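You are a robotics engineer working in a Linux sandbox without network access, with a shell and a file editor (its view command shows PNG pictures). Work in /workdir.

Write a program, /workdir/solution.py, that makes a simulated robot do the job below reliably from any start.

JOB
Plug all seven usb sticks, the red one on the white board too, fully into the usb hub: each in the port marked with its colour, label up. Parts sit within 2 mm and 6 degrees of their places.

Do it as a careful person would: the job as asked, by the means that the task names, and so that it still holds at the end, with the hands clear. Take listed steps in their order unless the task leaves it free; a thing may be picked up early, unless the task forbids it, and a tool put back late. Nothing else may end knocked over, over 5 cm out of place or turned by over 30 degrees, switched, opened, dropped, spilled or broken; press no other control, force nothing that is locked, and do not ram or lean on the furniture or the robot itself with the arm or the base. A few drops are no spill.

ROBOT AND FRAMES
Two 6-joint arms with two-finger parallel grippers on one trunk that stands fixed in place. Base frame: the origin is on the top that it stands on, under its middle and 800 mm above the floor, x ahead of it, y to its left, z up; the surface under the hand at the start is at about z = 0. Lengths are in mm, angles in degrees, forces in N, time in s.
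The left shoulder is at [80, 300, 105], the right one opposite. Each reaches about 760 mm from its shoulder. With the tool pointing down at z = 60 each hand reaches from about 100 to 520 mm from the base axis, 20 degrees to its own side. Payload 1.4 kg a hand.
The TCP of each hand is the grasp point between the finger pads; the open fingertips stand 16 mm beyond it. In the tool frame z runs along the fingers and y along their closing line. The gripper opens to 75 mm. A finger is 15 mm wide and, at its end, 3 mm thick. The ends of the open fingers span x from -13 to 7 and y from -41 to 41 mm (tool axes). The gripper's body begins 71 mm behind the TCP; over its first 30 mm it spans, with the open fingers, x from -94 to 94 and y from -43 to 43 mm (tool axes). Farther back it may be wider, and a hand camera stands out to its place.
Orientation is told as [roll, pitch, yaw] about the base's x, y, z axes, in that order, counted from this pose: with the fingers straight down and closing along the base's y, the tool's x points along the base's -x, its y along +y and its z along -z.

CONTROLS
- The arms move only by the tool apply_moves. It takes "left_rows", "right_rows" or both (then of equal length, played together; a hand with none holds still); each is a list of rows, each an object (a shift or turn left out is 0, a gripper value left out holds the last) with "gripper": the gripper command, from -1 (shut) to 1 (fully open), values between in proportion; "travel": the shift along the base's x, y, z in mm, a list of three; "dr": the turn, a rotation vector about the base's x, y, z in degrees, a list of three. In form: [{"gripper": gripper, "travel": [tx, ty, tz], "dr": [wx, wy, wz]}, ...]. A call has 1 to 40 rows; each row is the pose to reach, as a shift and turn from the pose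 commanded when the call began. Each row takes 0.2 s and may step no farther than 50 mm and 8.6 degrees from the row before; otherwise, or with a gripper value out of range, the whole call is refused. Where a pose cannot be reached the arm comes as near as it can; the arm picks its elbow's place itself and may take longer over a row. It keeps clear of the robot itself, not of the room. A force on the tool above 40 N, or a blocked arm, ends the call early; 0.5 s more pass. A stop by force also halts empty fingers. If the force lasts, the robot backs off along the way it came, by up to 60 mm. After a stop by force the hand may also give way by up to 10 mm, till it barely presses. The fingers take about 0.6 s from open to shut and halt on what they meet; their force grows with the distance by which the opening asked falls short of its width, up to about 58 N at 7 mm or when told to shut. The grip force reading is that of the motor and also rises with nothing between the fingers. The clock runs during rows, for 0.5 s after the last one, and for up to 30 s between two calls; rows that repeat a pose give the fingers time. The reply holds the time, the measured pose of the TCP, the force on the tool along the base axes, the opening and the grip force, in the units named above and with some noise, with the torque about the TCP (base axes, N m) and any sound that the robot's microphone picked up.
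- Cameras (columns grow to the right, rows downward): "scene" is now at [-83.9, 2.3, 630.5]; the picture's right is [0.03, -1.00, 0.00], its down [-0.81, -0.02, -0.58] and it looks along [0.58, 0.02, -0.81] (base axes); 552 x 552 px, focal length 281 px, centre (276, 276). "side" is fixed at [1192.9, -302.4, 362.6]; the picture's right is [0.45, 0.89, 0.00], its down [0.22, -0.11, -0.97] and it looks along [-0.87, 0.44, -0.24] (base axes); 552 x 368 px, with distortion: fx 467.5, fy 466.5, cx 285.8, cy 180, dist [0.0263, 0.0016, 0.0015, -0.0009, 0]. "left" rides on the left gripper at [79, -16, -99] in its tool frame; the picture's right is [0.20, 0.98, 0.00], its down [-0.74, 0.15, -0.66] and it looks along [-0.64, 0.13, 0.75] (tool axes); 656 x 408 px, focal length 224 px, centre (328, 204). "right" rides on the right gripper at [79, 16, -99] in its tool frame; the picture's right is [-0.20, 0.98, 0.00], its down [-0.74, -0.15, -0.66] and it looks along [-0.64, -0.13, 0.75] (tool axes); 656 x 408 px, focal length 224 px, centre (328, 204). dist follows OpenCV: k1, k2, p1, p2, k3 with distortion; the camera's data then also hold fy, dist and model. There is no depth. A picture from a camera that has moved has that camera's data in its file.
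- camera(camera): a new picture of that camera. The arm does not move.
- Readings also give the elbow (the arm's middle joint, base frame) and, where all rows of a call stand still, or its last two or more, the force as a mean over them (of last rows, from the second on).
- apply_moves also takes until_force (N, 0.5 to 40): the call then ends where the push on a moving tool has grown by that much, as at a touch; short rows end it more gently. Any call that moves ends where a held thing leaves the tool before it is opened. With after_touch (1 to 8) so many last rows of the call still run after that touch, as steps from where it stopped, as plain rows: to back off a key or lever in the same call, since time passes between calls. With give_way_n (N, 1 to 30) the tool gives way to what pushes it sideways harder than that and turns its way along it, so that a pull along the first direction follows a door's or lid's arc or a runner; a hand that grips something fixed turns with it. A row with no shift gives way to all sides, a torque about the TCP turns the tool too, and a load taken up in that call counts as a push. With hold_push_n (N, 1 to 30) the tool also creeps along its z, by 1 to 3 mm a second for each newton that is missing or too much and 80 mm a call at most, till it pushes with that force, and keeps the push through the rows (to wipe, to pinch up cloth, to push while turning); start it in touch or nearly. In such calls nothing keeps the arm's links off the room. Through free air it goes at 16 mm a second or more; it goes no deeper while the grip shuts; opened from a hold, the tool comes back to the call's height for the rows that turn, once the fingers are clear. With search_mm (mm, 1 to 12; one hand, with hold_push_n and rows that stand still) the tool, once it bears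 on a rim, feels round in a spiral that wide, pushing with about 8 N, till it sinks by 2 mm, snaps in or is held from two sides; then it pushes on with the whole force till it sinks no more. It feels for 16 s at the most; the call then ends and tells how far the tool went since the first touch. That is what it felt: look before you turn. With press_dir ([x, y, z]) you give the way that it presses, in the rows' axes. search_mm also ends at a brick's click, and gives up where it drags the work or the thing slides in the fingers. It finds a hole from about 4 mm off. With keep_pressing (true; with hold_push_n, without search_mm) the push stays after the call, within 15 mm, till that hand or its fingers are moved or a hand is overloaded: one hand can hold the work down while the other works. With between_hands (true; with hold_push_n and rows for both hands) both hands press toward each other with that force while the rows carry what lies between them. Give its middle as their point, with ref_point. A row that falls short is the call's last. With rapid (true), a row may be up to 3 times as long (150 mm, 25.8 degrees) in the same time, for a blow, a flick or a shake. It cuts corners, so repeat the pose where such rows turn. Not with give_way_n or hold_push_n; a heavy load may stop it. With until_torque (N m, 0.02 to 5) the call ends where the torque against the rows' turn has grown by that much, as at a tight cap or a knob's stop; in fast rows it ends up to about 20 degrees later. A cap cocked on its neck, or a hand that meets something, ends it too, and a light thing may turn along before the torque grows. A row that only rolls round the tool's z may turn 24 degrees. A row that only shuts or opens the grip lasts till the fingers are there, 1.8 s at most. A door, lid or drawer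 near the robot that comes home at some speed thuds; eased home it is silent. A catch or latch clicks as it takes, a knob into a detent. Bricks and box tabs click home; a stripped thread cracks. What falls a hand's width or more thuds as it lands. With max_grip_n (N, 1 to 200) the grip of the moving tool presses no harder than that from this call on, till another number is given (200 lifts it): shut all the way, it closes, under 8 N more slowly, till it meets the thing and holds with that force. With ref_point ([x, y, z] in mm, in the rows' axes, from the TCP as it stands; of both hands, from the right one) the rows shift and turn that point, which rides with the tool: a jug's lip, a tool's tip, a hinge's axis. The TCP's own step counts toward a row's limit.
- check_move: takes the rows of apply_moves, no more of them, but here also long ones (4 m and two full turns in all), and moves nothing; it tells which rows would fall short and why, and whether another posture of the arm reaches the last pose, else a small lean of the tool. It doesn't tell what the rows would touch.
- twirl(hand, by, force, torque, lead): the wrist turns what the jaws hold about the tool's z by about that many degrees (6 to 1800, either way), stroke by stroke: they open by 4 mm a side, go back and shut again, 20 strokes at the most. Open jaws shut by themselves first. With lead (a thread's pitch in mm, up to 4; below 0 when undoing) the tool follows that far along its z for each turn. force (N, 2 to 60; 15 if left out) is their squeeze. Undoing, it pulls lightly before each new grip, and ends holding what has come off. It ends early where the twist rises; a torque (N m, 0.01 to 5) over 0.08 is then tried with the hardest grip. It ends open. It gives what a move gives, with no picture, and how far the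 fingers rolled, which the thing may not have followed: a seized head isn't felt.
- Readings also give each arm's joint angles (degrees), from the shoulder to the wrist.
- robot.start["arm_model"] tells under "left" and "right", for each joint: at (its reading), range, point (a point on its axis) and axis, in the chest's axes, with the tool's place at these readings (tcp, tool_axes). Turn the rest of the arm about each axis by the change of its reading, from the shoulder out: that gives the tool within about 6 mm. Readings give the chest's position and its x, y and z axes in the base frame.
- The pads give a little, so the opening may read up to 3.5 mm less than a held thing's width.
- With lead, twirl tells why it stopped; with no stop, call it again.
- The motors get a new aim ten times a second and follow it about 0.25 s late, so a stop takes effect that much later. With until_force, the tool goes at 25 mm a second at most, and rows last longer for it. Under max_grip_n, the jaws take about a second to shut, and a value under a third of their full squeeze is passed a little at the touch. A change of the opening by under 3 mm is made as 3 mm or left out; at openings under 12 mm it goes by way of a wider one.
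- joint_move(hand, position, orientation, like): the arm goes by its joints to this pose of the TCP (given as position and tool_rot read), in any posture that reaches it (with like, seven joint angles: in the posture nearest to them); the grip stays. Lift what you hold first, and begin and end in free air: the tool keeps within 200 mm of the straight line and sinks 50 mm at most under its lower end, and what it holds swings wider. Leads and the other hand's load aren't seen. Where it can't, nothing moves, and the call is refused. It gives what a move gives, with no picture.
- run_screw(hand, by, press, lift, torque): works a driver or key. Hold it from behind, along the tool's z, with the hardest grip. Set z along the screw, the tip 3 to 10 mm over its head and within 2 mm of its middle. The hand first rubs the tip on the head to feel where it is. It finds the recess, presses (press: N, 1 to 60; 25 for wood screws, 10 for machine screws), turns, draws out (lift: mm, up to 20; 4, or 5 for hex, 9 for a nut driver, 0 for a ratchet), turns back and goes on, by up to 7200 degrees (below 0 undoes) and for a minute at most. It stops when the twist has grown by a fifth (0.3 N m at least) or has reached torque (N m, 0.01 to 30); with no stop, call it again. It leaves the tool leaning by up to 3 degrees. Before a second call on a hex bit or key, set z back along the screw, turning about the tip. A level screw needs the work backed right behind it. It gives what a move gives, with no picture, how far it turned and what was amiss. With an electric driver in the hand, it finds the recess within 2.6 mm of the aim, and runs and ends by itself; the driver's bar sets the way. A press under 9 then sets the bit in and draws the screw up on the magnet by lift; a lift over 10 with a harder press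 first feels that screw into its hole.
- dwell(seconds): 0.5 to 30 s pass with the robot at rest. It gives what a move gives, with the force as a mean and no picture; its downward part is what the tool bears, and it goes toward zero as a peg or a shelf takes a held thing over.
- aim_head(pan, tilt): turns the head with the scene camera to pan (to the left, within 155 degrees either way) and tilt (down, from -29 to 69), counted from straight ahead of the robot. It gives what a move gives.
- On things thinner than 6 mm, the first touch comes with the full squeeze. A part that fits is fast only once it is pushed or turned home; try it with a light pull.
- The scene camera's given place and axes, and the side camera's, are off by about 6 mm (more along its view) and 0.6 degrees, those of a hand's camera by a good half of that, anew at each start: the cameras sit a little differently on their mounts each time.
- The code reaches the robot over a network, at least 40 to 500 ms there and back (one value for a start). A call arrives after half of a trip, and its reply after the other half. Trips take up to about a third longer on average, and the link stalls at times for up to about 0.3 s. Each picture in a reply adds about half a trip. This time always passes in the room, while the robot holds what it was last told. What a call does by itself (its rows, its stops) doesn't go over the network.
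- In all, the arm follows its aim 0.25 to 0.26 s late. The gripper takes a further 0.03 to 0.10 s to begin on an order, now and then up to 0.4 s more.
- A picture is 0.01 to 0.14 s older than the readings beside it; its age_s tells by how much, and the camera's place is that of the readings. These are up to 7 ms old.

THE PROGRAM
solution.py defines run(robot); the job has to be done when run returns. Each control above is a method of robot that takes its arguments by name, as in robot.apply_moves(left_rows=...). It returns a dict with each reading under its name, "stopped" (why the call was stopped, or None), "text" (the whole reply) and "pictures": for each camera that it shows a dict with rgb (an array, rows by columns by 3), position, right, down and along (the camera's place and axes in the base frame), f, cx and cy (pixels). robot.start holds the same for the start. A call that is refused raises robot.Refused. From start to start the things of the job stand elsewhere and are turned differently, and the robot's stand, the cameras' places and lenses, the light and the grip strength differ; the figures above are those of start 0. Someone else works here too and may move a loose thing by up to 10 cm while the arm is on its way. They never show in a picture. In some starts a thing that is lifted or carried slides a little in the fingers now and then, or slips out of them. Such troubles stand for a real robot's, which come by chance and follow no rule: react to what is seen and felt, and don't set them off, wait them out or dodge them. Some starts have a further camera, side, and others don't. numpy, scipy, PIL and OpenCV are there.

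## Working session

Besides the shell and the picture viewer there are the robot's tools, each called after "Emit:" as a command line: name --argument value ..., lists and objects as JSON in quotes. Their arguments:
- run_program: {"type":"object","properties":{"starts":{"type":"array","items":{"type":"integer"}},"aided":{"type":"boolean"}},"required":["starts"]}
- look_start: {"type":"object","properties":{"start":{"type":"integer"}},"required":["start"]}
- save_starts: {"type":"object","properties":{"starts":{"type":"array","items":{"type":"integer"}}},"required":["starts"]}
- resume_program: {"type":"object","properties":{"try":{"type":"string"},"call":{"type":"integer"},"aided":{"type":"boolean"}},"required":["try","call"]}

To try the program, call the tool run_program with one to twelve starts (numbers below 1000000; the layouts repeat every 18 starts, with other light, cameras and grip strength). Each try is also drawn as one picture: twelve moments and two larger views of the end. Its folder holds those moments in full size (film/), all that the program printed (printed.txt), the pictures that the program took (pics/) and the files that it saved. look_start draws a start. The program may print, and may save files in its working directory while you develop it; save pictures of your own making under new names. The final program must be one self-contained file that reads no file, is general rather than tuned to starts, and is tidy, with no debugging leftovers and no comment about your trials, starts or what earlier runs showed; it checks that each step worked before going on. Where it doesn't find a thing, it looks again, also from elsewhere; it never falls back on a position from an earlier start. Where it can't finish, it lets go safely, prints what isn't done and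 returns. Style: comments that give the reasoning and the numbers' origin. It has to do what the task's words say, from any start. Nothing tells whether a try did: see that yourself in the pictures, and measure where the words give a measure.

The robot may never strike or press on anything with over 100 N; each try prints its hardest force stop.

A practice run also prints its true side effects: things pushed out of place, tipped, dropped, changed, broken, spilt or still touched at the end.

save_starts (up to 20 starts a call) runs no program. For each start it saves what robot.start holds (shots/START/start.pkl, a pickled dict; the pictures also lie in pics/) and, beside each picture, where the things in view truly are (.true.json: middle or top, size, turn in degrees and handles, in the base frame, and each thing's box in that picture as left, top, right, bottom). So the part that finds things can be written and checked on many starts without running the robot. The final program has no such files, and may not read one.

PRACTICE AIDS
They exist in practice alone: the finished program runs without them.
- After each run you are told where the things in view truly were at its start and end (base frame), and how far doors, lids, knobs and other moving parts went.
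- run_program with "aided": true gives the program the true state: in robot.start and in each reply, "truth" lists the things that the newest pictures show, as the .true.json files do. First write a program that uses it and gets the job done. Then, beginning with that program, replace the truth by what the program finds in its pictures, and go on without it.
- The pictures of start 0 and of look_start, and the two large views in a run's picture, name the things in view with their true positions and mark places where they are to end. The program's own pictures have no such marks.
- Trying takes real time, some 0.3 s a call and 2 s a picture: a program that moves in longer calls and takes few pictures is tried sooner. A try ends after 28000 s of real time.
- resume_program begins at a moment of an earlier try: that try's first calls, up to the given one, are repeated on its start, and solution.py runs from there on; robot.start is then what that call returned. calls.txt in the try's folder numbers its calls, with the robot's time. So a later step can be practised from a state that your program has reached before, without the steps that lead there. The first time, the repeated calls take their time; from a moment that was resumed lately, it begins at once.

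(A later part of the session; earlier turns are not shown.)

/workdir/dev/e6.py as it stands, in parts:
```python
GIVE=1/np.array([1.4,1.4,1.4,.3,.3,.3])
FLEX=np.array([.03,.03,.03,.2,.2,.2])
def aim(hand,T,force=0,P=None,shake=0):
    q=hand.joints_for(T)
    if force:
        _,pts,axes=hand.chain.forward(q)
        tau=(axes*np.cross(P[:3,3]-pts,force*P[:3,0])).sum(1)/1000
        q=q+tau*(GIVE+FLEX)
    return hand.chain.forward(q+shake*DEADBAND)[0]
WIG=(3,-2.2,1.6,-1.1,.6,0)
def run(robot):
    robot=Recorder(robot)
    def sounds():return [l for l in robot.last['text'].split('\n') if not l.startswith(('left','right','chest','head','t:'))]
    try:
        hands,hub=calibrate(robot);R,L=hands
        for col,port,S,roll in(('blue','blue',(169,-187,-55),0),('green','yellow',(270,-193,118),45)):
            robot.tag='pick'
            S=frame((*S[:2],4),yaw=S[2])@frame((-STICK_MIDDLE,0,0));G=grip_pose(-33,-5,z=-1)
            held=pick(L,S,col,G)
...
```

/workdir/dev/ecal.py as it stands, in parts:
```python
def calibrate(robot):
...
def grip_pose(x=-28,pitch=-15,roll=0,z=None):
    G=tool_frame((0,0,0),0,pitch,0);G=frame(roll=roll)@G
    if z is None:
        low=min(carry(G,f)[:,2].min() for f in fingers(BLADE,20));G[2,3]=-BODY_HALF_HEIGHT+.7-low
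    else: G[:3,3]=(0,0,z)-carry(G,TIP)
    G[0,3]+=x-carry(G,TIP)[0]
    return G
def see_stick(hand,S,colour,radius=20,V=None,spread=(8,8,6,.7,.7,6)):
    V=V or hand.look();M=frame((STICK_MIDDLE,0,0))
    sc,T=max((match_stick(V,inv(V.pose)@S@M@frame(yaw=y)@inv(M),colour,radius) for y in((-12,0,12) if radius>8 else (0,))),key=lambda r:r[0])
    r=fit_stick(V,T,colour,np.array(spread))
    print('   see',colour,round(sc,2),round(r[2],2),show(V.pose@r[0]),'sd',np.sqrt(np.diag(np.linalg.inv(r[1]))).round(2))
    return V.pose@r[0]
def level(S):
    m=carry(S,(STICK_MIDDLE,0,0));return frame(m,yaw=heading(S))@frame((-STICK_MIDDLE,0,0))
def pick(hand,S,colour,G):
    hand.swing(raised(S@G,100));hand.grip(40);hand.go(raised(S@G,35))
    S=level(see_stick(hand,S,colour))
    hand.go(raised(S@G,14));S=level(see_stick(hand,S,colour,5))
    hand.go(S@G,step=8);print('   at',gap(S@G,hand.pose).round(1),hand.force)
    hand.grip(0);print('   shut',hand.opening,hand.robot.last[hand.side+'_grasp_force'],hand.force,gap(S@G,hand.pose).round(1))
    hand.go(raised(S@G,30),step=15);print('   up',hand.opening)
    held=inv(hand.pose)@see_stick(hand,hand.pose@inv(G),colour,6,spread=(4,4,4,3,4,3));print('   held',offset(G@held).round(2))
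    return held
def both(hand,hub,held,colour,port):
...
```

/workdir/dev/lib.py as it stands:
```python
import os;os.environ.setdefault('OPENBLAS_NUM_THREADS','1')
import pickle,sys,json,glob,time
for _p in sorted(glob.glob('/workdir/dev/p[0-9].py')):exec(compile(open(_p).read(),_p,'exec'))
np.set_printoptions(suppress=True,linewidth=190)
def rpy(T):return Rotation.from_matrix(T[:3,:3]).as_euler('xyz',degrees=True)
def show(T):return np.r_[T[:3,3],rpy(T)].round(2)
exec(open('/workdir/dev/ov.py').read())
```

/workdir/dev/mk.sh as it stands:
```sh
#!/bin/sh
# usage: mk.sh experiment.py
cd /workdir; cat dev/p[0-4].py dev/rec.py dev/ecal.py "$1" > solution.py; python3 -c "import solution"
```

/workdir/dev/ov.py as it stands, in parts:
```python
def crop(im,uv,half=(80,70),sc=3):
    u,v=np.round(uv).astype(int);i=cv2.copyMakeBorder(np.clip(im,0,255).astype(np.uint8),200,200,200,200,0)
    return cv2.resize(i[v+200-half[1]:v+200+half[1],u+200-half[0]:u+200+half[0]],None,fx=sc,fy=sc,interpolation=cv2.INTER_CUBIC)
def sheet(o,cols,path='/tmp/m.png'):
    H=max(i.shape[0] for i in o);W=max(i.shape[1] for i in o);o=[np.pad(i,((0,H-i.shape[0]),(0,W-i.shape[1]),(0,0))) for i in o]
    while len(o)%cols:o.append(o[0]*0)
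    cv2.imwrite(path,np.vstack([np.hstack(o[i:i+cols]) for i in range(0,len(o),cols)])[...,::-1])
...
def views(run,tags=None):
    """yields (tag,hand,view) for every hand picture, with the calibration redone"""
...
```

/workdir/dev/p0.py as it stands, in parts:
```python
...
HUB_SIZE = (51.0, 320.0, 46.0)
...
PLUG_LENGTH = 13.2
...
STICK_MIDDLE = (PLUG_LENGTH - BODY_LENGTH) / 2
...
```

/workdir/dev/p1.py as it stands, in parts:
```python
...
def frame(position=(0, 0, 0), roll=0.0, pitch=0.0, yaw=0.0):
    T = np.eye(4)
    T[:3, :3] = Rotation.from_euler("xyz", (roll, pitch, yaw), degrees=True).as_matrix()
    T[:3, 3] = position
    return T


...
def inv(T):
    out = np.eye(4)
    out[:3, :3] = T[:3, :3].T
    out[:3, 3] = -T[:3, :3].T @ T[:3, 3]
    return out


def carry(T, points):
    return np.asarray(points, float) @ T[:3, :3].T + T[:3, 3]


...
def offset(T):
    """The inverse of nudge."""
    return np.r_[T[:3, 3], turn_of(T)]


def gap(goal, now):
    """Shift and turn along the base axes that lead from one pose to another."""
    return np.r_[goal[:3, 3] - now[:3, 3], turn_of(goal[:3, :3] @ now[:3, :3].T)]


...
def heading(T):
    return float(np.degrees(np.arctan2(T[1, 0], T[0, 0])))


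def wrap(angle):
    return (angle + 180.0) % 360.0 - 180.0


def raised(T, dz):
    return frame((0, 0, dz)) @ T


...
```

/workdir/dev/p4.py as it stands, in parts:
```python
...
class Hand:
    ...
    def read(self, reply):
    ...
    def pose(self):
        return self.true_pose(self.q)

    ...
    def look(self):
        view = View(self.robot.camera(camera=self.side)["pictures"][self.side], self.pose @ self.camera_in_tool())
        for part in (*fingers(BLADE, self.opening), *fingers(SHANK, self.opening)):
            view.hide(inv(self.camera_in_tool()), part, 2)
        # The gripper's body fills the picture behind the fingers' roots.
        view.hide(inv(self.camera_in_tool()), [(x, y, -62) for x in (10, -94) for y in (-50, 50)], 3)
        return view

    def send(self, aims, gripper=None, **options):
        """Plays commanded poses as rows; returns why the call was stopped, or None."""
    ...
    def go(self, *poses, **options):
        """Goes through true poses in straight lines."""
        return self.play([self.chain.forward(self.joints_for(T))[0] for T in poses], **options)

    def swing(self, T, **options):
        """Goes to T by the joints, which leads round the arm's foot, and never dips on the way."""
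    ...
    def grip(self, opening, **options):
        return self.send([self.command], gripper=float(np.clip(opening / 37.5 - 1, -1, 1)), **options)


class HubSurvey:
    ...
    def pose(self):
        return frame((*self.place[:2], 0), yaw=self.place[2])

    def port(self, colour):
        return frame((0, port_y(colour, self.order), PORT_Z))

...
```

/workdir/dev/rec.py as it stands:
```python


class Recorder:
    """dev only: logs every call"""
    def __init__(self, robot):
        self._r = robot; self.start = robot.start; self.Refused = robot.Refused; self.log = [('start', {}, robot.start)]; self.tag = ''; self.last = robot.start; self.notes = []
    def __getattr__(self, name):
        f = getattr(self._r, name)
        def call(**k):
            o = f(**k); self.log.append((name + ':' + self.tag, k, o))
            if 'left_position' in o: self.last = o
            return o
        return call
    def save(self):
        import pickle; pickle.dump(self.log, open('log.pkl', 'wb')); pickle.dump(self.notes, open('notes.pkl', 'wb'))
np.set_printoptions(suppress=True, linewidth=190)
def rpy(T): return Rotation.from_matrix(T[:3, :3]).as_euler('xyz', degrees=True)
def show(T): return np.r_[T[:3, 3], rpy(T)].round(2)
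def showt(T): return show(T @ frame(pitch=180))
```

```bash
cd /workdir
cat > /tmp/t2.py <<'E'
exec(open('/workdir/dev/lib.py').read())
o,hub,hands=views('011')
print([(i,t) for i,(t,V) in enumerate(o)])
sheet([np.clip(o[i][1].rgb,0,255).astype(np.uint8) for i in (0,1,len(o)-2,len(o)-1)],2)
E
python3 /tmp/t2.py
```

```text
[(0, 'pick'), (1, 'pick'), (2, 'pick'), (3, 'app'), (4, 'app'), (5, 'push'), (6, 'push'), (7, 'push'), (8, 'push'), (9, 'push'), (10, 'push'), (11, 'push'), (12, 'push'), (13, 'push'), (14, 'push'), (15, 'pick'), (16, 'pick'), (17, 'pick'), (18, 'app'), (19, 'app'), (20, 'regrip'), (21, 'regrip')]
```

View /tmp/m.png

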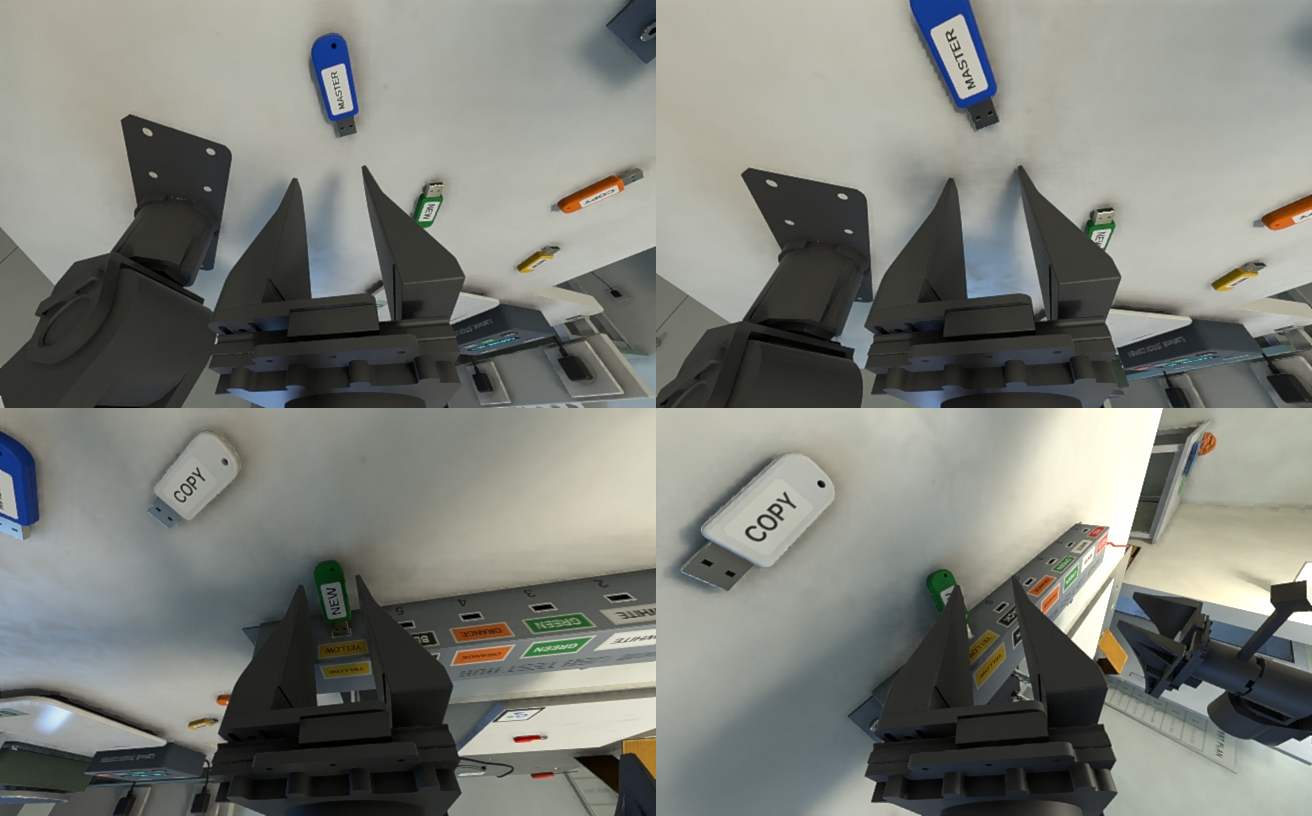

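```bash
cd /workdir; python3 - <<'E'
s=open('dev/e6.py').read()
head=s[:s.index('def run(robot)')]
open('dev/e7.py','w').write(head+'''
def truth(robot,near):
    o=robot.log[-1][2]
    t=[x for x in o.get('truth',[]) if 'usb stick' in str(x.get('name',x))]
    return min(t,key=lambda x:np.linalg.norm(np.array(x['middle'])-near)) if t else None
def run(robot):
    robot=Recorder(robot)
    def sounds():return [l for l in robot.last['text'].split('\\n') if not l.startswith(('left','right','chest','head','t:','stops'))]
    try:
        print(str(robot.start['truth'])[:400])
        hands,hub=calibrate(robot);R,L=hands
        for col,port,S,roll in(('green','blue',(270,-193,118),0),('orange','yellow',(402,-118,74),-45)):
            robot.tag='pick'
            S=frame((*S[:2],4),yaw=S[2])@frame((-STICK_MIDDLE,0,0));G=grip_pose(-33,-8,z=.5)
            held=pick(L,S,col,G)
            if L.opening>22 or L.opening<15:return
            P=hub.pose@hub.port(port)
            at=lambda d,y=0,z=0:P@frame((d-PLUG_LENGTH,y,z))@inv(held)
            tip=lambda:show(inv(P)@L.pose@held@frame((PLUG_LENGTH,0,0)))
            def B():
                nonlocal held,P
                held,P2=both(L,hub,held,col,port);t=truth(robot,(L.pose@held)[:3,3]);print('      truth',t and (t['middle'],t.get('turn')),'mine',carry(L.pose@held,(STICK_MIDDLE,0,0)).round(1));return P2
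            if roll:
                robot.tag='top'
                S=hub.pose@frame((0,-120,HUB_SIZE[2]+4.2),yaw=45)@frame((27,0,0))
                L.go(raised(L.pose,70));L.swing(raised(S@inv(held),25));L.go(raised(S@inv(held),4),step=10);B()
                L.send([aim(L,S@inv(held),shake=w) for w in WIG]);print('  set',gap(S@inv(held),L.pose).round(1),L.force)
                L.grip(30);L.go(raised(L.pose,20),step=10);S=level(see_stick(L,S,col,6))
                G=frame(roll=roll)@grip_pose(-36,-8,z=-7)
                L.go(S@G@frame((0,0,-25)));see_stick(L,S,col,6);L.go(S@G@frame((0,0,-6)),step=8)
                L.send([aim(L,S@G,shake=w) for w in WIG]);print('  rolled',gap(S@G,L.pose).round(1),L.force)
                L.grip(0);print('  shut',L.opening,L.force,gap(S@G,L.pose).round(1));held=inv(G)
                for k in range(3):
                    if k==1:L.go(raised(L.pose,25),step=10)
                    if k==2:robot.dwell(seconds=25)
                    try:held=inv(L.pose)@see_stick(L,L.pose@held,col,6,spread=(3,3,3,6,4,3));print('  held',offset(G@held).round(1),L.opening,truth(robot,(L.pose@held)[:3,3]))
                    except TypeError:print('  unseen',L.opening)
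            robot.tag='app'
            L.go(raised(L.pose,30 if roll else 60));L.swing(raised(at(-20),60));L.go(at(-15),at(-5),step=15)
            L.send([aim(L,at(-4),shake=w) for w in WIG])
            P=B()
            c=np.zeros(2)
            for i in range(4):
                L.send([aim(L,at(-2.5,*c),shake=w) for w in WIG]);t=tip();print('  hover',t)
                if np.abs(t[1:3]).max()<.5:break
                c-=t[1:3]*.8
            L.send([aim(L,at(d,*c),f,P,(-1)**k) for k,(d,f) in enumerate([(-2,0),(-1,0),(0,0),(1,0),(1.5,.5),(2,1),(2.5,1.5),(3,2),(3,2.5),(3,3),(3,3),(3,3)])]+[aim(L,at(3,*c),3,P)]*2)
            print('  entered',tip(),L.force);B()
            robot.tag='push';d=4
            for f in(5,8,11,14,17,20,23,26):
                st=L.send([aim(L,at(d,*c),f-k,P,w) for k,w in((2,1),(1,-1),(0,1),(0,-1),(0,0),(0,0))]);t=tip();d=t[0]-.25*f
                print('push',f,st,t,L.force,sounds());B()
                if st:break
            L.send([aim(L,at(d,*c),k,P,(-1)**i) for i,k in enumerate(np.linspace(f,0,12))]+[aim(L,at(d,*c))]);print('unloaded',tip(),L.force);B()
            L.grip(30);print(tip());L.go(L.pose@frame((8,0,-15)));L.go(raised(L.pose,70));L.look()
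    finally:
        robot.save()
''')
E
sh dev/mk.sh dev/e7.py; head -c 600 shots/0/pics/*scene.true.json
```

```text
{"time_s": 0.0, "things": [{"name": "usb stick", "centre": [679.0, 355.0, 17.0], "size": [57.0, 20.0, 9.0], "yaw": -89.0, "tilt": 0, "foot_top_z": [13.0, 21.0]}, {"name": "usb stick", "centre": [152.0, -21.0, 4.0], "size": [57.0, 20.0, 9.0], "yaw": 114.0, "tilt": 0, "foot_top_z": [0.0, 9.0], "box": [279, 344, 303, 359]}, {"name": "usb stick", "centre": [270.0, -193.0, 4.0], "size": [57.0, 20.0, 9.0], "yaw": -62.0, "tilt": 0, "foot_top_z": [0.0, 9.0], "box": [348, 303, 369, 316]}, {"name": "usb stick", "centre": [402.0, -118.0, 4.0], "size": [57.0, 20.0, 9.0], "yaw": -106.0, "tilt": 0, "foot_to
```

Emit:
run_program --starts '[0]' --aided true

```text
start 0: the program crashed; ended at 65 s after 42 calls; force stops 0; side effects: usb stick green is still touched; picture: runs/012_start0/film.png
truly, at the start (base frame, mm): usb stick middle [679.0, 355.0, 17.0], turned -89.0 degrees; usb stick middle [152.0, -21.0, 4.0], turned 114.0 degrees; usb stick middle [270.0, -193.0, 4.0], turned -62.0 degrees; usb stick middle [402.0, -118.0, 4.0], turned -106.0 degrees; usb stick middle [378.0, 230.0, 4.0], turned -72.0 degrees; usb stick middle [476.0, -218.0, 4.0], turned -71.0 degrees; usb stick middle [169.0, -187.0, 4.0], turned 125.0 degrees; crimp pin middle [404.0, 294.0, 3.0], turned -59.0 degrees; bench scale middle [425.0, -400.0, 9.0], turned -90.0 degrees; camera target plate middle [533.0, 275.0, 14.0], turned -91.0 degrees; bench scale tare button middle [339.0, -455.0, 19.0], slid to -0.0 (shut 0.0, open 2.0); copier power key middle [590.0, -366.0, 46.0], slid to -0.0 (shut 0.0, open 2.0); dowel pin middle [416.0, 91.0, 29.0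], turned -90.0 degrees; dowel pin middle [364.0, 91.0, 29.0], turned -90.0 degrees; red test lead middle [395.0, 494.0, 3.0]; pin stand middle [390.0, 65.0, 9.0], turned -90.0 degrees
truly, at the end (base frame, mm): usb stick middle [679.0, 355.0, 17.0], turned -89.0 degrees; usb stick middle [152.0, -21.0, 4.0], turned 114.0 degrees; usb stick middle [227.0, -10.0, 23.0], turned -179.0 degrees; usb stick middle [402.0, -118.0, 4.0], turned -106.0 degrees; usb stick middle [378.0, 230.0, 4.0], turned -72.0 degrees; usb stick middle [476.0, -218.0, 4.0], turned -71.0 degrees; usb stick middle [169.0, -187.0, 4.0], turned 125.0 degrees; dowel pin middle [364.0, 39.0, 29.0], turned -90.0 degrees; camera target plate middle [533.0, 275.0, 14.0], turned -91.0 degrees; dowel pin middle [364.0, 91.0, 29.0], turned -90.0 degrees; pin stand middle [390.0, 65.0, 9.0], turned -90.0 degrees; dowel pin middle [416.0, 39.0, 29.0], turned -90.0 degrees; dowel pin middle [416.0, 91.0, 29.0], turned -90.0 degrees; red test lead middle [395.0, 494.0, 3.0]; pendant reverse key middle [640.0, 167.0, 26.0], slid to -0.0 (shut 0.0, open 2.0); pendant power key middle [642.0, 143.0, 26.0], slid to -0.0 (shut 0.0, open 2.0)
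truly, parts that move: bench scale tare button slides from 0 (shut) to 2 (open) mm: -0 at the start, -0 to -0 on the way, -0 at the end; copier power key slides from 0 (shut) to 2 (open) mm: -0 at the start, -0 to -0 on the way, -0 at the end; copier erase key slides from 0 (shut) to 2 (open) mm: -0 at the start, -0 to -0 on the way, -0 at the end; copier copy key slides from 0 (shut) to 2 (open) mm: -0 at the start, -0 to -0 on the way, -0 at the end; pendant reverse key slides from 0 (shut) to 2 (open) mm: -0 at the start, -0 to -0 on the way, -0 at the end; pendant power key slides from 0 (shut) to 2 (open) mm: -0 at the start, -0 to -0 on the way, -0 at the end
[{'name': 'usb stick', 'centre': [679.0, 355.0, 17.0], 'size': [57.0, 20.0, 9.0], 'yaw': -89.0, 'tilt': 0, 'foot_top_z': [13.0, 21.0]}, {'name': 'usb stick', 'centre': [152.0, -21.0, 4.0], 'size': [57.0, 20.0, 9.0], 'yaw': 114.0, 'tilt': 0, 'foot_top_z': [0.0, 9.0]}, {'name': 'usb stick', 'centre': [270.0, -193.0, 4.0], 'size': [57.0, 20.0, 9.0], 'yaw': -62.0, 'tilt': 0, 'foot_top_z': [0.0, 9.0]},
[ 0.42 -0.7  -0.72 -1.27  1.54  1.4  -1.33 -3.88  6.92 -0.53  0.17  0.14  0.07  0.19  0.99]
skip 4 [ 60.04359503  37.45960799  65.05839531  89.73547084 106.07619456  52.8318351 ]
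[-0.74  1.   -1.68  0.15  0.34 -0.55 -0.53 -0.24  0.26 -0.21  0.15  0.13 -0.03  0.24  1.  ]
[264.2 130.   -0.3] [0.51 0.33 0.2  0.05 0.09 0.1 ]
   see green 0.75 0.15 [ 264.55 -181.36    0.86    0.72   -0.5   117.21] sd [0.36 0.07 0.4  0.52 0.29 0.12]
   see green 0.75 0.15 [ 264.6  -180.71    1.23    0.88   -0.42  117.24] sd [0.38 0.07 0.35 0.46 0.26 0.13]
   at [-0.  -0.4 -2.5 -0.2  0.3 -0.2] [-0.1  1.1  1. ]
   shut 18.3 58.0 [0.3 0.6 0.1] [ 0.7 -0.1 -0.8  0.1 -0.2 -0.2]
   up 18.3
   see green 0.68 0.18 [ 264.58 -181.25   29.1    -0.55    0.59  116.9 ] sd [0.54 0.13 0.41 0.76 0.38 0.21]
   held [-1.08  0.67  0.2  -0.72  0.61 -0.64]
   both 0.34 tip [-4.16 -2.66 -0.04 -1.94  0.39 -0.16] slip [-0.4 -0.1  0.6 -1.5  0.3 -0.3] hubshift [-0.1  1.4  0.1  0.2 -0.   0.1]
Traceback (most recent call last):
  File "solution.py", line 874, in run
    P=B()
  File "solution.py", line 855, in B
    held,P2=both(L,hub,held,col,port);t=truth(robot,(L.pose@held)[:3,3]);print('      truth',t and (t['middle'],t.get('turn')),'mine',carry(L.pose@held,(STICK_MIDDLE,0,0)).round(1));return P2
                                        ~~~~~^^^^^^^^^^^^^^^^^^^^^^^^^^^
  File "solution.py", line 838, in truth
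    return min(t,key=lambda x:np.linalg.norm(np.array(x['middle'])-near)) if t else None
           ~~~^^^^^^^^^^^^^^^^^^^^^^^^^^^^^^^^^^^^^^^^^^^^^^^^^^^^^^^^^^^
  File "solution.py", line 838, in <lambda>
    return min(t,key=lambda x:np.linalg.norm(np.array(x['middle'])-near)) if t else None
                                                      ~^^^^^^^^^^
KeyError: 'middle'
```

```bash
cd /workdir; sed -i "s/'middle'/'centre'/g; s/t.get('turn')/t['yaw'],t['tilt']/; /robot.start\['truth'\]/d" dev/e7.py
python3 - <<'E'
s=open('/workdir/dev/ecal.py').read()
s=s.replace("def level(S):\n    m=carry(S,(STICK_MIDDLE,0,0));","def level(S):\n    m=carry(S,(STICK_MIDDLE,0,0));m[2]=4.25 if m[2]<25 else 50.25;")
open('/workdir/dev/ecal.py','w').write(s)
s=open('/workdir/dev/e7.py').read()
s=s.replace("grip_pose(-33,-8,z=.5)","grip_pose(-33,-8,z=-1.5)").replace("grip_pose(-36,-8,z=-7)","grip_pose(-36,-8,z=-5)")
open('/workdir/dev/e7.py','w').write(s)
E
sh dev/mk.sh dev/e7.py
```

```text
(no output)
```

Emit:
run_program --starts '[0]' --aided true

```text
start 0: the program crashed; ended at 54 s after 36 calls; force stops 0; side effects: none; picture: runs/013_start0/film.png
truly, at the start (base frame, mm): usb stick middle [679.0, 355.0, 17.0], turned -89.0 degrees; usb stick middle [152.0, -21.0, 4.0], turned 114.0 degrees; usb stick middle [270.0, -193.0, 4.0], turned -62.0 degrees; usb stick middle [402.0, -118.0, 4.0], turned -106.0 degrees; usb stick middle [378.0, 230.0, 4.0], turned -72.0 degrees; usb stick middle [476.0, -218.0, 4.0], turned -71.0 degrees; usb stick middle [169.0, -187.0, 4.0], turned 125.0 degrees; crimp pin middle [404.0, 294.0, 3.0], turned -59.0 degrees; bench scale middle [425.0, -400.0, 9.0], turned -90.0 degrees; camera target plate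 middle [533.0, 275.0, 14.0], turned -91.0 degrees; bench scale tare button middle [339.0, -455.0, 19.0], slid to -0.0 (shut 0.0, open 2.0); copier power key middle [590.0, -366.0, 46.0], slid to -0.0 (shut 0.0, open 2.0); dowel pin middle [416.0, 91.0, 29.0], turned -90.0 degrees; dowel pin middle [364.0, 91.0, 29.0], turned -90.0 degrees; red test lead middle [395.0, 494.0, 3.0]; pin stand middle [390.0, 65.0, 9.0], turned -90.0 degrees
truly, at the end (base frame, mm): usb stick middle [679.0, 355.0, 17.0], turned -89.0 degrees; usb stick middle [152.0, -21.0, 4.0], turned 114.0 degrees; usb stick middle [271.0, -254.0, 4.0], turned -63.0 degrees; usb stick middle [402.0, -118.0, 4.0], turned -106.0 degrees; usb stick middle [378.0, 230.0, 4.0], turned -72.0 degrees; usb stick middle [476.0, -218.0, 4.0], turned -71.0 degrees; usb stick middle [169.0, -187.0, 4.0], turned 125.0 degrees; camera target plate middle [533.0, 275.0, 14.0], turned -91.0 degrees; dowel pin middle [364.0, 91.0, 29.0], turned -90.0 degrees; dowel pin middle [416.0, 91.0, 29.0], turned -90.0 degrees; red test lead middle [395.0, 494.0, 3.0]; pin stand middle [390.0, 65.0, 9.0], turned -90.0 degrees; dowel pin middle [364.0, 39.0, 29.0], turned -90.0 degrees; bench scale middle [425.0, -400.0, 9.0], turned -90.0 degrees; bench scale tare button middle [339.0, -455.0, 19.0], slid to -0.0 (shut 0.0, open 2.0); dowel pin middle [416.0, 39.0, 29.0], turned -90.0 degrees
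truly, parts that move: bench scale tare button slides from 0 (shut) to 2 (open) mm: -0 at the start, -0 to -0 on the way, -0 at the end; copier power key slides from 0 (shut) to 2 (open) mm: -0 at the start, -0 to -0 on the way, -0 at the end; copier erase key slides from 0 (shut) to 2 (open) mm: -0 at the start, -0 to -0 on the way, -0 at the end; copier copy key slides from 0 (shut) to 2 (open) mm: -0 at the start, -0 to -0 on the way, -0 at the end; pendant reverse key slides from 0 (shut) to 2 (open) mm: -0 at the start, -0 to -0 on the way, -0 at the end; pendant power key slides from 0 (shut) to 2 (open) mm: -0 at the start, -0 to -0 on the way, -0 at the end
[ 0.41 -0.71 -0.57 -1.33  1.52  1.36 -1.29 -3.7   6.56 -0.54  0.2   0.16  0.08  0.17  0.91]
skip 4 [ 59.96661499  37.67837203  65.09249646  89.73219829 106.04347865  52.83815116]
[-0.64  0.58 -1.51  0.12  0.36 -0.37 -0.2  -1.27  1.06 -0.2   0.01 -0.   -0.03  0.27  0.99]
[263.7 129.4  -0.4] [0.34 0.31 0.22 0.06 0.1  0.1 ]
   see green 0.35 0.78 [ 256.8  -181.48  -10.16   -0.03    0.13  108.14] sd [2.82 0.56 3.35 4.2  2.97 0.94]
   see green 0.21 0.52 [ 257.84 -169.7    -0.45    0.13    0.    101.65] sd [3.54 0.5  2.97 4.26 1.95 1.16]
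   at [-0.1 -1.1 -1.4 -0.1  0.2 -0.3] [0.7 0.4 0.3]
   shut 0.0 44.6 [0.5 1.1 0. ] [-0.2 -0.6 -1.6 -0.2  0.2 -0.3]
   up 0.0
Traceback (most recent call last):
  File "solution.py", line 847, in run
    held=pick(L,S,col,G)
  File "solution.py", line 812, in pick
    held=inv(hand.pose)@see_stick(hand,hand.pose@inv(G),colour,6,spread=(4,4,4,3,4,3));print('   held',offset(G@held).round(2))
                        ~~~~~~~~~^^^^^^^^^^^^^^^^^^^^^^^^^^^^^^^^^^^^^^^^^^^^^^^^^^^^^
  File "solution.py", line 801, in see_stick
    print('   see',colour,round(sc,2),round(r[2],2),show(V.pose@r[0]),'sd',np.sqrt(np.diag(np.linalg.inv(r[1]))).round(2))
                                            ~^^^
TypeError: 'NoneType' object is not subscriptable
```

```bash
cd /workdir; sed -n 5,60p runs/013*/printed.txt | cut -c1-200
```

```text
   see green 0.35 0.78 [ 256.8  -181.48  -10.16   -0.03    0.13  108.14] sd [2.82 0.56 3.35 4.2  2.97 0.94]
   see green 0.21 0.52 [ 257.84 -169.7    -0.45    0.13    0.    101.65] sd [3.54 0.5  2.97 4.26 1.95 1.16]
   at [-0.1 -1.1 -1.4 -0.1  0.2 -0.3] [0.7 0.4 0.3]
   shut 0.0 44.6 [0.5 1.1 0. ] [-0.2 -0.6 -1.6 -0.2  0.2 -0.3]
   up 0.0
Traceback (most recent call last):
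  File "solution.py", line 847, in run
    held=pick(L,S,col,G)
  File "solution.py", line 812, in pick
    held=inv(hand.pose)@see_stick(hand,hand.pose@inv(G),colour,6,spread=(4,4,4,3,4,3));print('   held',offset(G@held).round(2))
                        ~~~~~~~~~^^^^^^^^^^^^^^^^^^^^^^^^^^^^^^^^^^^^^^^^^^^^^^^^^^^^^
  File "solution.py", line 801, in see_stick
    print('   see',colour,round(sc,2),round(r[2],2),show(V.pose@r[0]),'sd',np.sqrt(np.diag(np.linalg.inv(r[1]))).round(2))
                                            ~^^^
TypeError: 'NoneType' object is not subscriptable
```

```bash
cd /workdir; python3 - <<'E'
s=open('/workdir/dev/ecal.py').read()
s=s.replace("""    S=level(see_stick(hand,S,colour))
    hand.go(raised(S@G,14))""","""    hand.look();o=hand.robot.log[-1][2]
    if 'truth' in o:
        t=min([x for x in o['truth'] if x['name']=='usb stick'],key=lambda x:np.linalg.norm(np.array(x['centre'])-carry(S,(STICK_MIDDLE,0,0)))+10*abs(wrap(x['yaw']+180-heading(S))))
        S=frame(t['centre'],yaw=t['yaw']+180)@frame((-STICK_MIDDLE,0,0));hand.go(raised(S@G,35));print('   truth',show(S))
    S=level(see_stick(hand,S,colour))
    hand.go(raised(S@G,14))""")
open('/workdir/dev/ecal.py','w').write(s)
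E
sh dev/mk.sh dev/e7.py
```

```text
(no output)
```

Emit:
run_program --starts '[0]' --aided true

```text
start 0: the program crashed; ended at 165 s after 103 calls; force stops 0; side effects: usb stick orange is still touched; picture: runs/014_start0/film.png
truly, at the start (base frame, mm): usb stick middle [679.0, 355.0, 17.0], turned -89.0 degrees; usb stick middle [152.0, -21.0, 4.0], turned 114.0 degrees; usb stick middle [270.0, -193.0, 4.0], turned -62.0 degrees; usb stick middle [402.0, -118.0, 4.0], turned -106.0 degrees; usb stick middle [378.0, 230.0, 4.0], turned -72.0 degrees; usb stick middle [476.0, -218.0, 4.0], turned -71.0 degrees; usb stick middle [169.0, -187.0, 4.0], turned 125.0 degrees; crimp pin middle [404.0, 294.0, 3.0], turned -59.0 degrees; bench scale middle [425.0, -400.0, 9.0], turned -90.0 degrees; camera target plate middle [533.0, 275.0, 14.0], turned -91.0 degrees; bench scale tare button middle [339.0, -455.0, 19.0], slid to -0.0 (shut 0.0, open 2.0); copier power key middle [590.0, -366.0, 46.0], slid to -0.0 (shut 0.0, open 2.0); dowel pin middle [416.0, 91.0, 29.0], turned -90.0 degrees; dowel pin middle [364.0, 91.0, 29.0], turned -90.0 degrees; red test lead middle [395.0, 494.0, 3.0]; pin stand middle [390.0, 65.0, 9.0], turned -90.0 degrees
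truly, at the end (base frame, mm): usb stick middle [679.0, 355.0, 17.0], turned -89.0 degrees; usb stick middle [152.0, -21.0, 4.0], turned 114.0 degrees; usb stick middle [230.0, -7.0, 4.0], turned 178.0 degrees; usb stick middle [262.0, 18.0, 86.0], turned -132.0 degrees; usb stick middle [378.0, 230.0, 4.0], turned -72.0 degrees; usb stick middle [476.0, -218.0, 4.0], turned -71.0 degrees; usb stick middle [169.0, -187.0, 4.0], turned 125.0 degrees; dowel pin middle [364.0, 39.0, 29.0], turned -90.0 degrees; dowel pin middle [364.0, 91.0, 29.0], turned -90.0 degrees; pin stand middle [390.0, 65.0, 9.0], turned -90.0 degrees; camera target plate middle [533.0, 275.0, 14.0], turned -91.0 degrees; dowel pin middle [416.0, 39.0, 29.0], turned -90.0 degrees; dowel pin middle [416.0, 91.0, 29.0], turned -90.0 degrees; red test lead middle [395.0, 494.0, 3.0]; pendant reverse key middle [640.0, 167.0, 26.0], slid to -0.0 (shut 0.0, open 2.0); pendant power key middle [642.0, 143.0, 26.0], slid to -0.0 (shut 0.0, open 2.0)
truly, parts that move: bench scale tare button slides from 0 (shut) to 2 (open) mm: -0 at the start, -0 to -0 on the way, -0 at the end; copier power key slides from 0 (shut) to 2 (open) mm: -0 at the start, -0 to -0 on the way, -0 at the end; copier erase key slides from 0 (shut) to 2 (open) mm: -0 at the start, -0 to -0 on the way, -0 at the end; copier copy key slides from 0 (shut) to 2 (open) mm: -0 at the start, -0 to -0 on the way, -0 at the end; pendant reverse key slides from 0 (shut) to 2 (open) mm: -0 at the start, -0 to -0 on the way, -0 at the end; pendant power key slides from 0 (shut) to 2 (open) mm: -0 at the start, -0 to -0 on the way, -0 at the end
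  0.8  -1.9] []
   both 0.36 tip [ 0.66  1.49  1.25  0.86  2.05 -0.14] slip [-0.1 -0.   0.  -0.2  0.1  0. ] hubshift [ 6.4 -0.9  0.5 -0.  -1.  -0.9]
      truth ([232.0, -6.0, 25.0], -179.0, 3) mine [241.3  -7.2  25.3]
unloaded [-0.57  0.74  1.28 -0.06  0.31  0.02] [ 1.1  0.1 -0.2]
   both 0.34 tip [ 0.14  0.32  1.11 -0.13  0.35 -0.28] slip [-0.1 -0.1  0.1 -0.2  0.  -0.2] hubshift [-0.7  1.6  0.   0.1 -0.   0.2]
      truth ([231.0, -7.0, 24.0], -179.0, 2) mine [233.7  -6.3  24.3]
[ 0.05  0.32  0.71 -0.18  0.24 -0.29]
   truth [ 406.2  -103.34    4.      0.      0.     74.  ]
   see orange 0.8 0.17 [ 409.03 -107.64   -0.41    0.11   -0.41   73.79] sd [0.41 0.1  0.47 0.62 0.34 0.15]
   see orange 0.71 0.13 [ 409.32 -107.35   -0.37    0.22   -0.21   73.79] sd [0.41 0.08 0.38 0.5  0.28 0.14]
   at [ 0.9  0.5 -3.5  0.1  0.2 -0.2] [-0.7 -0.4  1.3]
   shut 18.3 57.8 [-0.1  0.3  0. ] [ 1.2  0.3 -2.4  0.3  0.3 -0.2]
   up 18.3
   see orange 0.6 0.24 [ 408.25 -108.36   23.9     0.42    0.76   73.64] sd [0.73 0.2  0.57 1.13 0.52 0.29]
   held [ 0.84  0.38 -6.47  0.35  0.29 -0.3 ]
   both 0.42 tip [28.17  0.17 31.68 -2.16  1.56 44.57] slip [ 0.2 -0.2 -0.2 -2.4  0.9 -0.3] hubshift [-0.3 -0.8  0.   0.2 -0.3  0.1]
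      truth ([266.0, 17.0, 56.0], -135.0, 0) mine [270.4  16.8  55.5]
  set [ 0.3  0.8 -0.2  0.2  0.  -0.1] [-1.2  0.4 -0.1]
   see orange 0.7 0.35 [282.42  27.37  49.2    0.21  -0.32  45.32] sd [0.75 0.15 0.68 1.01 0.51 0.28]
   see orange 0.65 0.38 [282.89  27.36  51.16   0.71   0.02  45.02] sd [1.22 0.9  0.64 0.72 0.51 0.84]
  rolled [-0.2  0.5  0.3  0.1 -0.1  0.1] [-1.1 -4.2 -0.1]
  shut 7.8 [-0.3 -0.6  0.7] [ 2.2  1.6 -4.6  0.5  0.  -0.4]
  unseen 7.8
  unseen 7.8
  unseen 7.8
Traceback (most recent call last):
  File "solution.py", line 875, in run
    L.go(raised(L.pose,30 if roll else 60));L.swing(raised(at(-20),60));L.go(at(-15),at(-5),step=15)
                                            ~~~~~~~^^^^^^^^^^^^^^^^^^^^
  File "solution.py", line 667, in swing
    end = self.chain.forward(q)[0]
          ~~~~~~~~~~~~~~~~~~^^^
  File "solution.py", line 133, in forward
    for i, angle in enumerate(np.radians(q - self.at)):
                                         ~~^~~~~~~~~
TypeError: unsupported operand type(s) for -: 'NoneType' and 'float'
```

```bash
cd /workdir; sed -n 5,64p runs/014*/printed.txt | cut -c1-200
```

```text
   truth [ 262.84 -179.54    4.      0.      0.    118.  ]
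   see green 0.77 0.15 [ 264.43 -181.26    0.75    1.03   -0.52  117.21] sd [0.34 0.07 0.37 0.49 0.28 0.12]
   see green 0.76 0.16 [ 264.49 -180.64    0.95    0.73   -0.08  117.21] sd [0.4  0.07 0.36 0.49 0.28 0.13]
   at [-0.4 -0.3 -0.9  0.1  0.3 -0.2] [ 0.  -0.3  1.1]
   shut 18.3 58.1 [-0.7  1.  -0.2] [-0.5 -0.4 -0.6  0.   0.4 -0.2]
   up 18.3
   see green 0.68 0.18 [ 264.74 -183.03   29.57   -0.19    0.55  117.17] sd [0.51 0.13 0.39 0.75 0.36 0.2 ]
   held [-1.42  0.48 -2.69 -0.3   0.34 -0.26]
   both 0.34 tip [-5.19 -2.51  0.17 -1.46  0.33 -0.34] slip [-0.3 -0.2  0.5 -1.2  0.2 -0.5] hubshift [ 0.1  1.4 -0.2  0.2 -0.   0.1]
      truth ([226.0, -10.0, 23.0], -180.0, 1) mine [229.1  -9.3  23.1]
  hover [-2.3  -1.34 -0.84 -0.2   0.16  0.15]
  hover [-2.88  0.64  0.81 -0.01  0.06  0.08]
  hover [-2.29 -0.63  0.05 -0.3   0.15 -0.07]
  hover [-2.69  0.46 -0.76 -0.2   0.16  0.15]
  entered [2.   0.88 1.24 0.28 0.47 0.11] [-3.3 -0.9  0.5]
   both 0.36 tip [0.81 2.03 0.72 0.51 0.63 0.47] slip [ 0.1  0.1 -0.1  0.1 -0.   0.1] hubshift [ 1.4  0.3  0.2  0.1 -0.2 -0.2]
      truth ([232.0, -6.0, 24.0], -179.0, 2) mine [236.5  -6.1  24.2]
push 5 None [2.58 0.72 0.92 0.16 0.73 0.04] [-4.6 -1.5 -1.7] []
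   both 0.35 tip [0.78 1.86 0.62 0.16 0.93 0.34] slip [ 0.  -0.  -0.  -0.2 -0.1 -0. ] hubshift [ 1.9  0.2  0.1  0.  -0.3 -0.3]
      truth ([232.0, -6.0, 24.0], -179.0, 2) mine [237.   -6.3  24.1]
push 8 None [ 3.47  0.82  1.07  0.25  0.45 -0.26] [-4.8  2.5  0.9] []
   both 0.35 tip [0.9  1.79 0.69 0.36 0.53 0.07] slip [ 0.2 -0.1 -0.1 -0.  -0.3 -0. ] hubshift [ 2.9  0.3  0.2  0.1 -0.4 -0.3]
      truth ([232.0, -6.0, 24.0], -179.0, 2) mine [238.   -6.1  23.9]
push 11 None [ 3.96  0.24  1.06  0.52  0.54 -0.14] [-6.4  2.1 -0.8] []
   both 0.35 tip [0.87 1.75 0.72 0.61 1.12 0.37] slip [-0.1  0.   0.  -0.   0.1 -0. ] hubshift [ 3.1 -0.1  0.1  0.1 -0.5 -0.4]
      truth ([232.0, -6.0, 24.0], -179.0, 3) mine [238.2  -6.7  24.2]
push 14 None [ 4.35  0.39  1.16  0.49  0.76 -0.35] [-10.3  -1.2  -0.9] []
   both 0.35 tip [0.77 1.7  0.83 0.65 1.43 0.22] slip [-0.1  0.   0.   0.   0.1  0. ] hubshift [ 3.6  0.1  0.2  0.  -0.6 -0.5]
      truth ([232.0, -6.0, 24.0], -179.0, 3) mine [238.6  -6.4  24.4]
push 17 None [ 5.21  0.19  1.14  0.59  0.65 -0.62] [-10.9   1.4   0.6] []
   both 0.35 tip [0.8  1.7  0.85 0.68 1.35 0.09] slip [-0.  -0.  -0.  -0.1  0.1  0. ] hubshift [ 4.4 -0.1  0.1  0.  -0.6 -0.6]
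      truth ([232.0, -6.0, 24.0], -179.0, 3) mine [239.5  -6.5  24.3]
push 20 None [ 5.64 -0.2   1.62  0.69  0.85 -0.76] [-13.3   0.7  -0.9] []
   both 0.36 tip [0.69 1.6  0.98 0.89 1.68 0.03] slip [-0. -0.  0.  0.  0. -0.] hubshift [ 5.  -0.5  0.5  0.  -0.8 -0.7]
      truth ([232.0, -6.0, 25.0], -179.0, 3) mine [240.   -6.8  24.9]
push 23 None [ 6.26 -0.36  1.67  0.81  1.1  -0.88] [-14.6   0.8  -2.2] []
   both 0.36 tip [ 0.71  1.54  1.15  1.05  1.93 -0.09] slip [ 0.  -0.   0.   0.  -0.1 -0. ] hubshift [ 5.6 -0.6  0.4 -0.  -0.9 -0.7]
      truth ([232.0, -6.0, 25.0], -179.0, 3) mine [240.6  -6.9  25. ]
push 26 None [ 7.07 -0.74  1.92  0.85  1.03 -1.11] [-17.3   0.8  -1.9] []
   both 0.36 tip [ 0.66  1.49  1.25  0.86  2.05 -0.14] slip [-0.1 -0.   0.  -0.2  0.1  0. ] hubshift [ 6.4 -0.9  0.5 -0.  -1.  -0.9]
      truth ([232.0, -6.0, 25.0], -179.0, 3) mine [241.3  -7.2  25.3]
unloaded [-0.57  0.74  1.28 -0.06  0.31  0.02] [ 1.1  0.1 -0.2]
   both 0.34 tip [ 0.14  0.32  1.11 -0.13  0.35 -0.28] slip [-0.1 -0.1  0.1 -0.2  0.  -0.2] hubshift [-0.7  1.6  0.   0.1 -0.   0.2]
      truth ([231.0, -7.0, 24.0], -179.0, 2) mine [233.7  -6.3  24.3]
[ 0.05  0.32  0.71 -0.18  0.24 -0.29]
   truth [ 406.2  -103.34    4.      0.      0.     74.  ]
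   see orange 0.8 0.17 [ 409.03 -107.64   -0.41    0.11   -0.41   73.79] sd [0.41 0.1  0.47 0.62 0.34 0.15]
   see orange 0.71 0.13 [ 409.32 -107.35   -0.37    0.22   -0.21   73.79] sd [0.41 0.08 0.38 0.5  0.28 0.14]
   at [ 0.9  0.5 -3.5  0.1  0.2 -0.2] [-0.7 -0.4  1.3]
   shut 18.3 57.8 [-0.1  0.3  0. ] [ 1.2  0.3 -2.4  0.3  0.3 -0.2]
   up 18.3
   see orange 0.6 0.24 [ 408.25 -108.36   23.9     0.42    0.76   73.64] sd [0.73 0.2  0.57 1.13 0.52 0.29]
   held [ 0.84  0.38 -6.47  0.35  0.29 -0.3 ]
   both 0.42 tip [28.17  0.17 31.68 -2.16  1.56 44.57] slip [ 0.2 -0.2 -0.2 -2.4  0.9 -0.3] hubshift [-0.3 -0.8  0.   0.2 -0.3  0.1]
      truth ([266.0, 17.0, 56.0], -135.0, 0) mine [270.4  16.8  55.5]
  set [ 0.3  0.8 -0.2  0.2  0.  -0.1] [-1.2  0.4 -0.1]
   see orange 0.7 0.35 [282.42  27.37  49.2    0.21  -0.32  45.32] sd [0.75 0.15 0.68 1.01 0.51 0.28]
   see orange 0.65 0.38 [282.89  27.36  51.16   0.71   0.02  45.02] sd [1.22 0.9  0.64 0.72 0.51 0.84]
  rolled [-0.2  0.5  0.3  0.1 -0.1  0.1] [-1.1 -4.2 -0.1]
  shut 7.8 [-0.3 -0.6  0.7] [ 2.2  1.6 -4.6  0.5  0.  -0.4]
```

```bash
cd /workdir; cat > /tmp/t2.py <<'E'
exec(open('/workdir/dev/lib.py').read())
o,hub,hands=views('014')
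k=[i for i,(t,V) in enumerate(o) if t=='top'];print(k)
sheet([crop(o[i][1].rgb,(335,180),(100,80),3) for i in k[:4]],2)
L=pickle.load(open(glob.glob('/workdir/runs/014_*/log.pkl')[0],'rb'))
for n,k,o in L:
    if n=='camera:top':print([x for x in o['truth'] if x['name']=='usb stick' and x['centre'][2]>30])
E
python3 /tmp/t2.py
```

```text
[20, 21, 22, 23, 24, 25]
[{'name': 'usb stick', 'centre': [266.0, 17.0, 56.0], 'size': [57.0, 20.0, 9.0], 'yaw': -135.0, 'tilt': 0, 'foot_top_z': [52.0, 61.0]}]
[{'name': 'usb stick', 'centre': [267.0, 17.0, 50.0], 'size': [57.0, 20.0, 9.0], 'yaw': -134.0, 'tilt': 0, 'foot_top_z': [46.0, 55.0]}]
[{'name': 'usb stick', 'centre': [267.0, 17.0, 50.0], 'size': [57.0, 20.0, 9.0], 'yaw': -134.0, 'tilt': 0, 'foot_top_z': [46.0, 55.0]}]
[{'name': 'usb stick', 'centre': [262.0, 20.0, 57.0], 'size': [57.0, 20.0, 9.0], 'yaw': -132.0, 'tilt': 44, 'foot_top_z': [46.0, 67.0]}]
[{'name': 'usb stick', 'centre': [262.0, 18.0, 78.0], 'size': [57.0, 20.0, 9.0], 'yaw': -132.0, 'tilt': 44, 'foot_top_z': [67.0, 88.0]}]
[{'name': 'usb stick', 'centre': [262.0, 19.0, 79.0], 'size': [57.0, 20.0, 9.0], 'yaw': -132.0, 'tilt': 44, 'foot_top_z': [68.0, 89.0]}]
```

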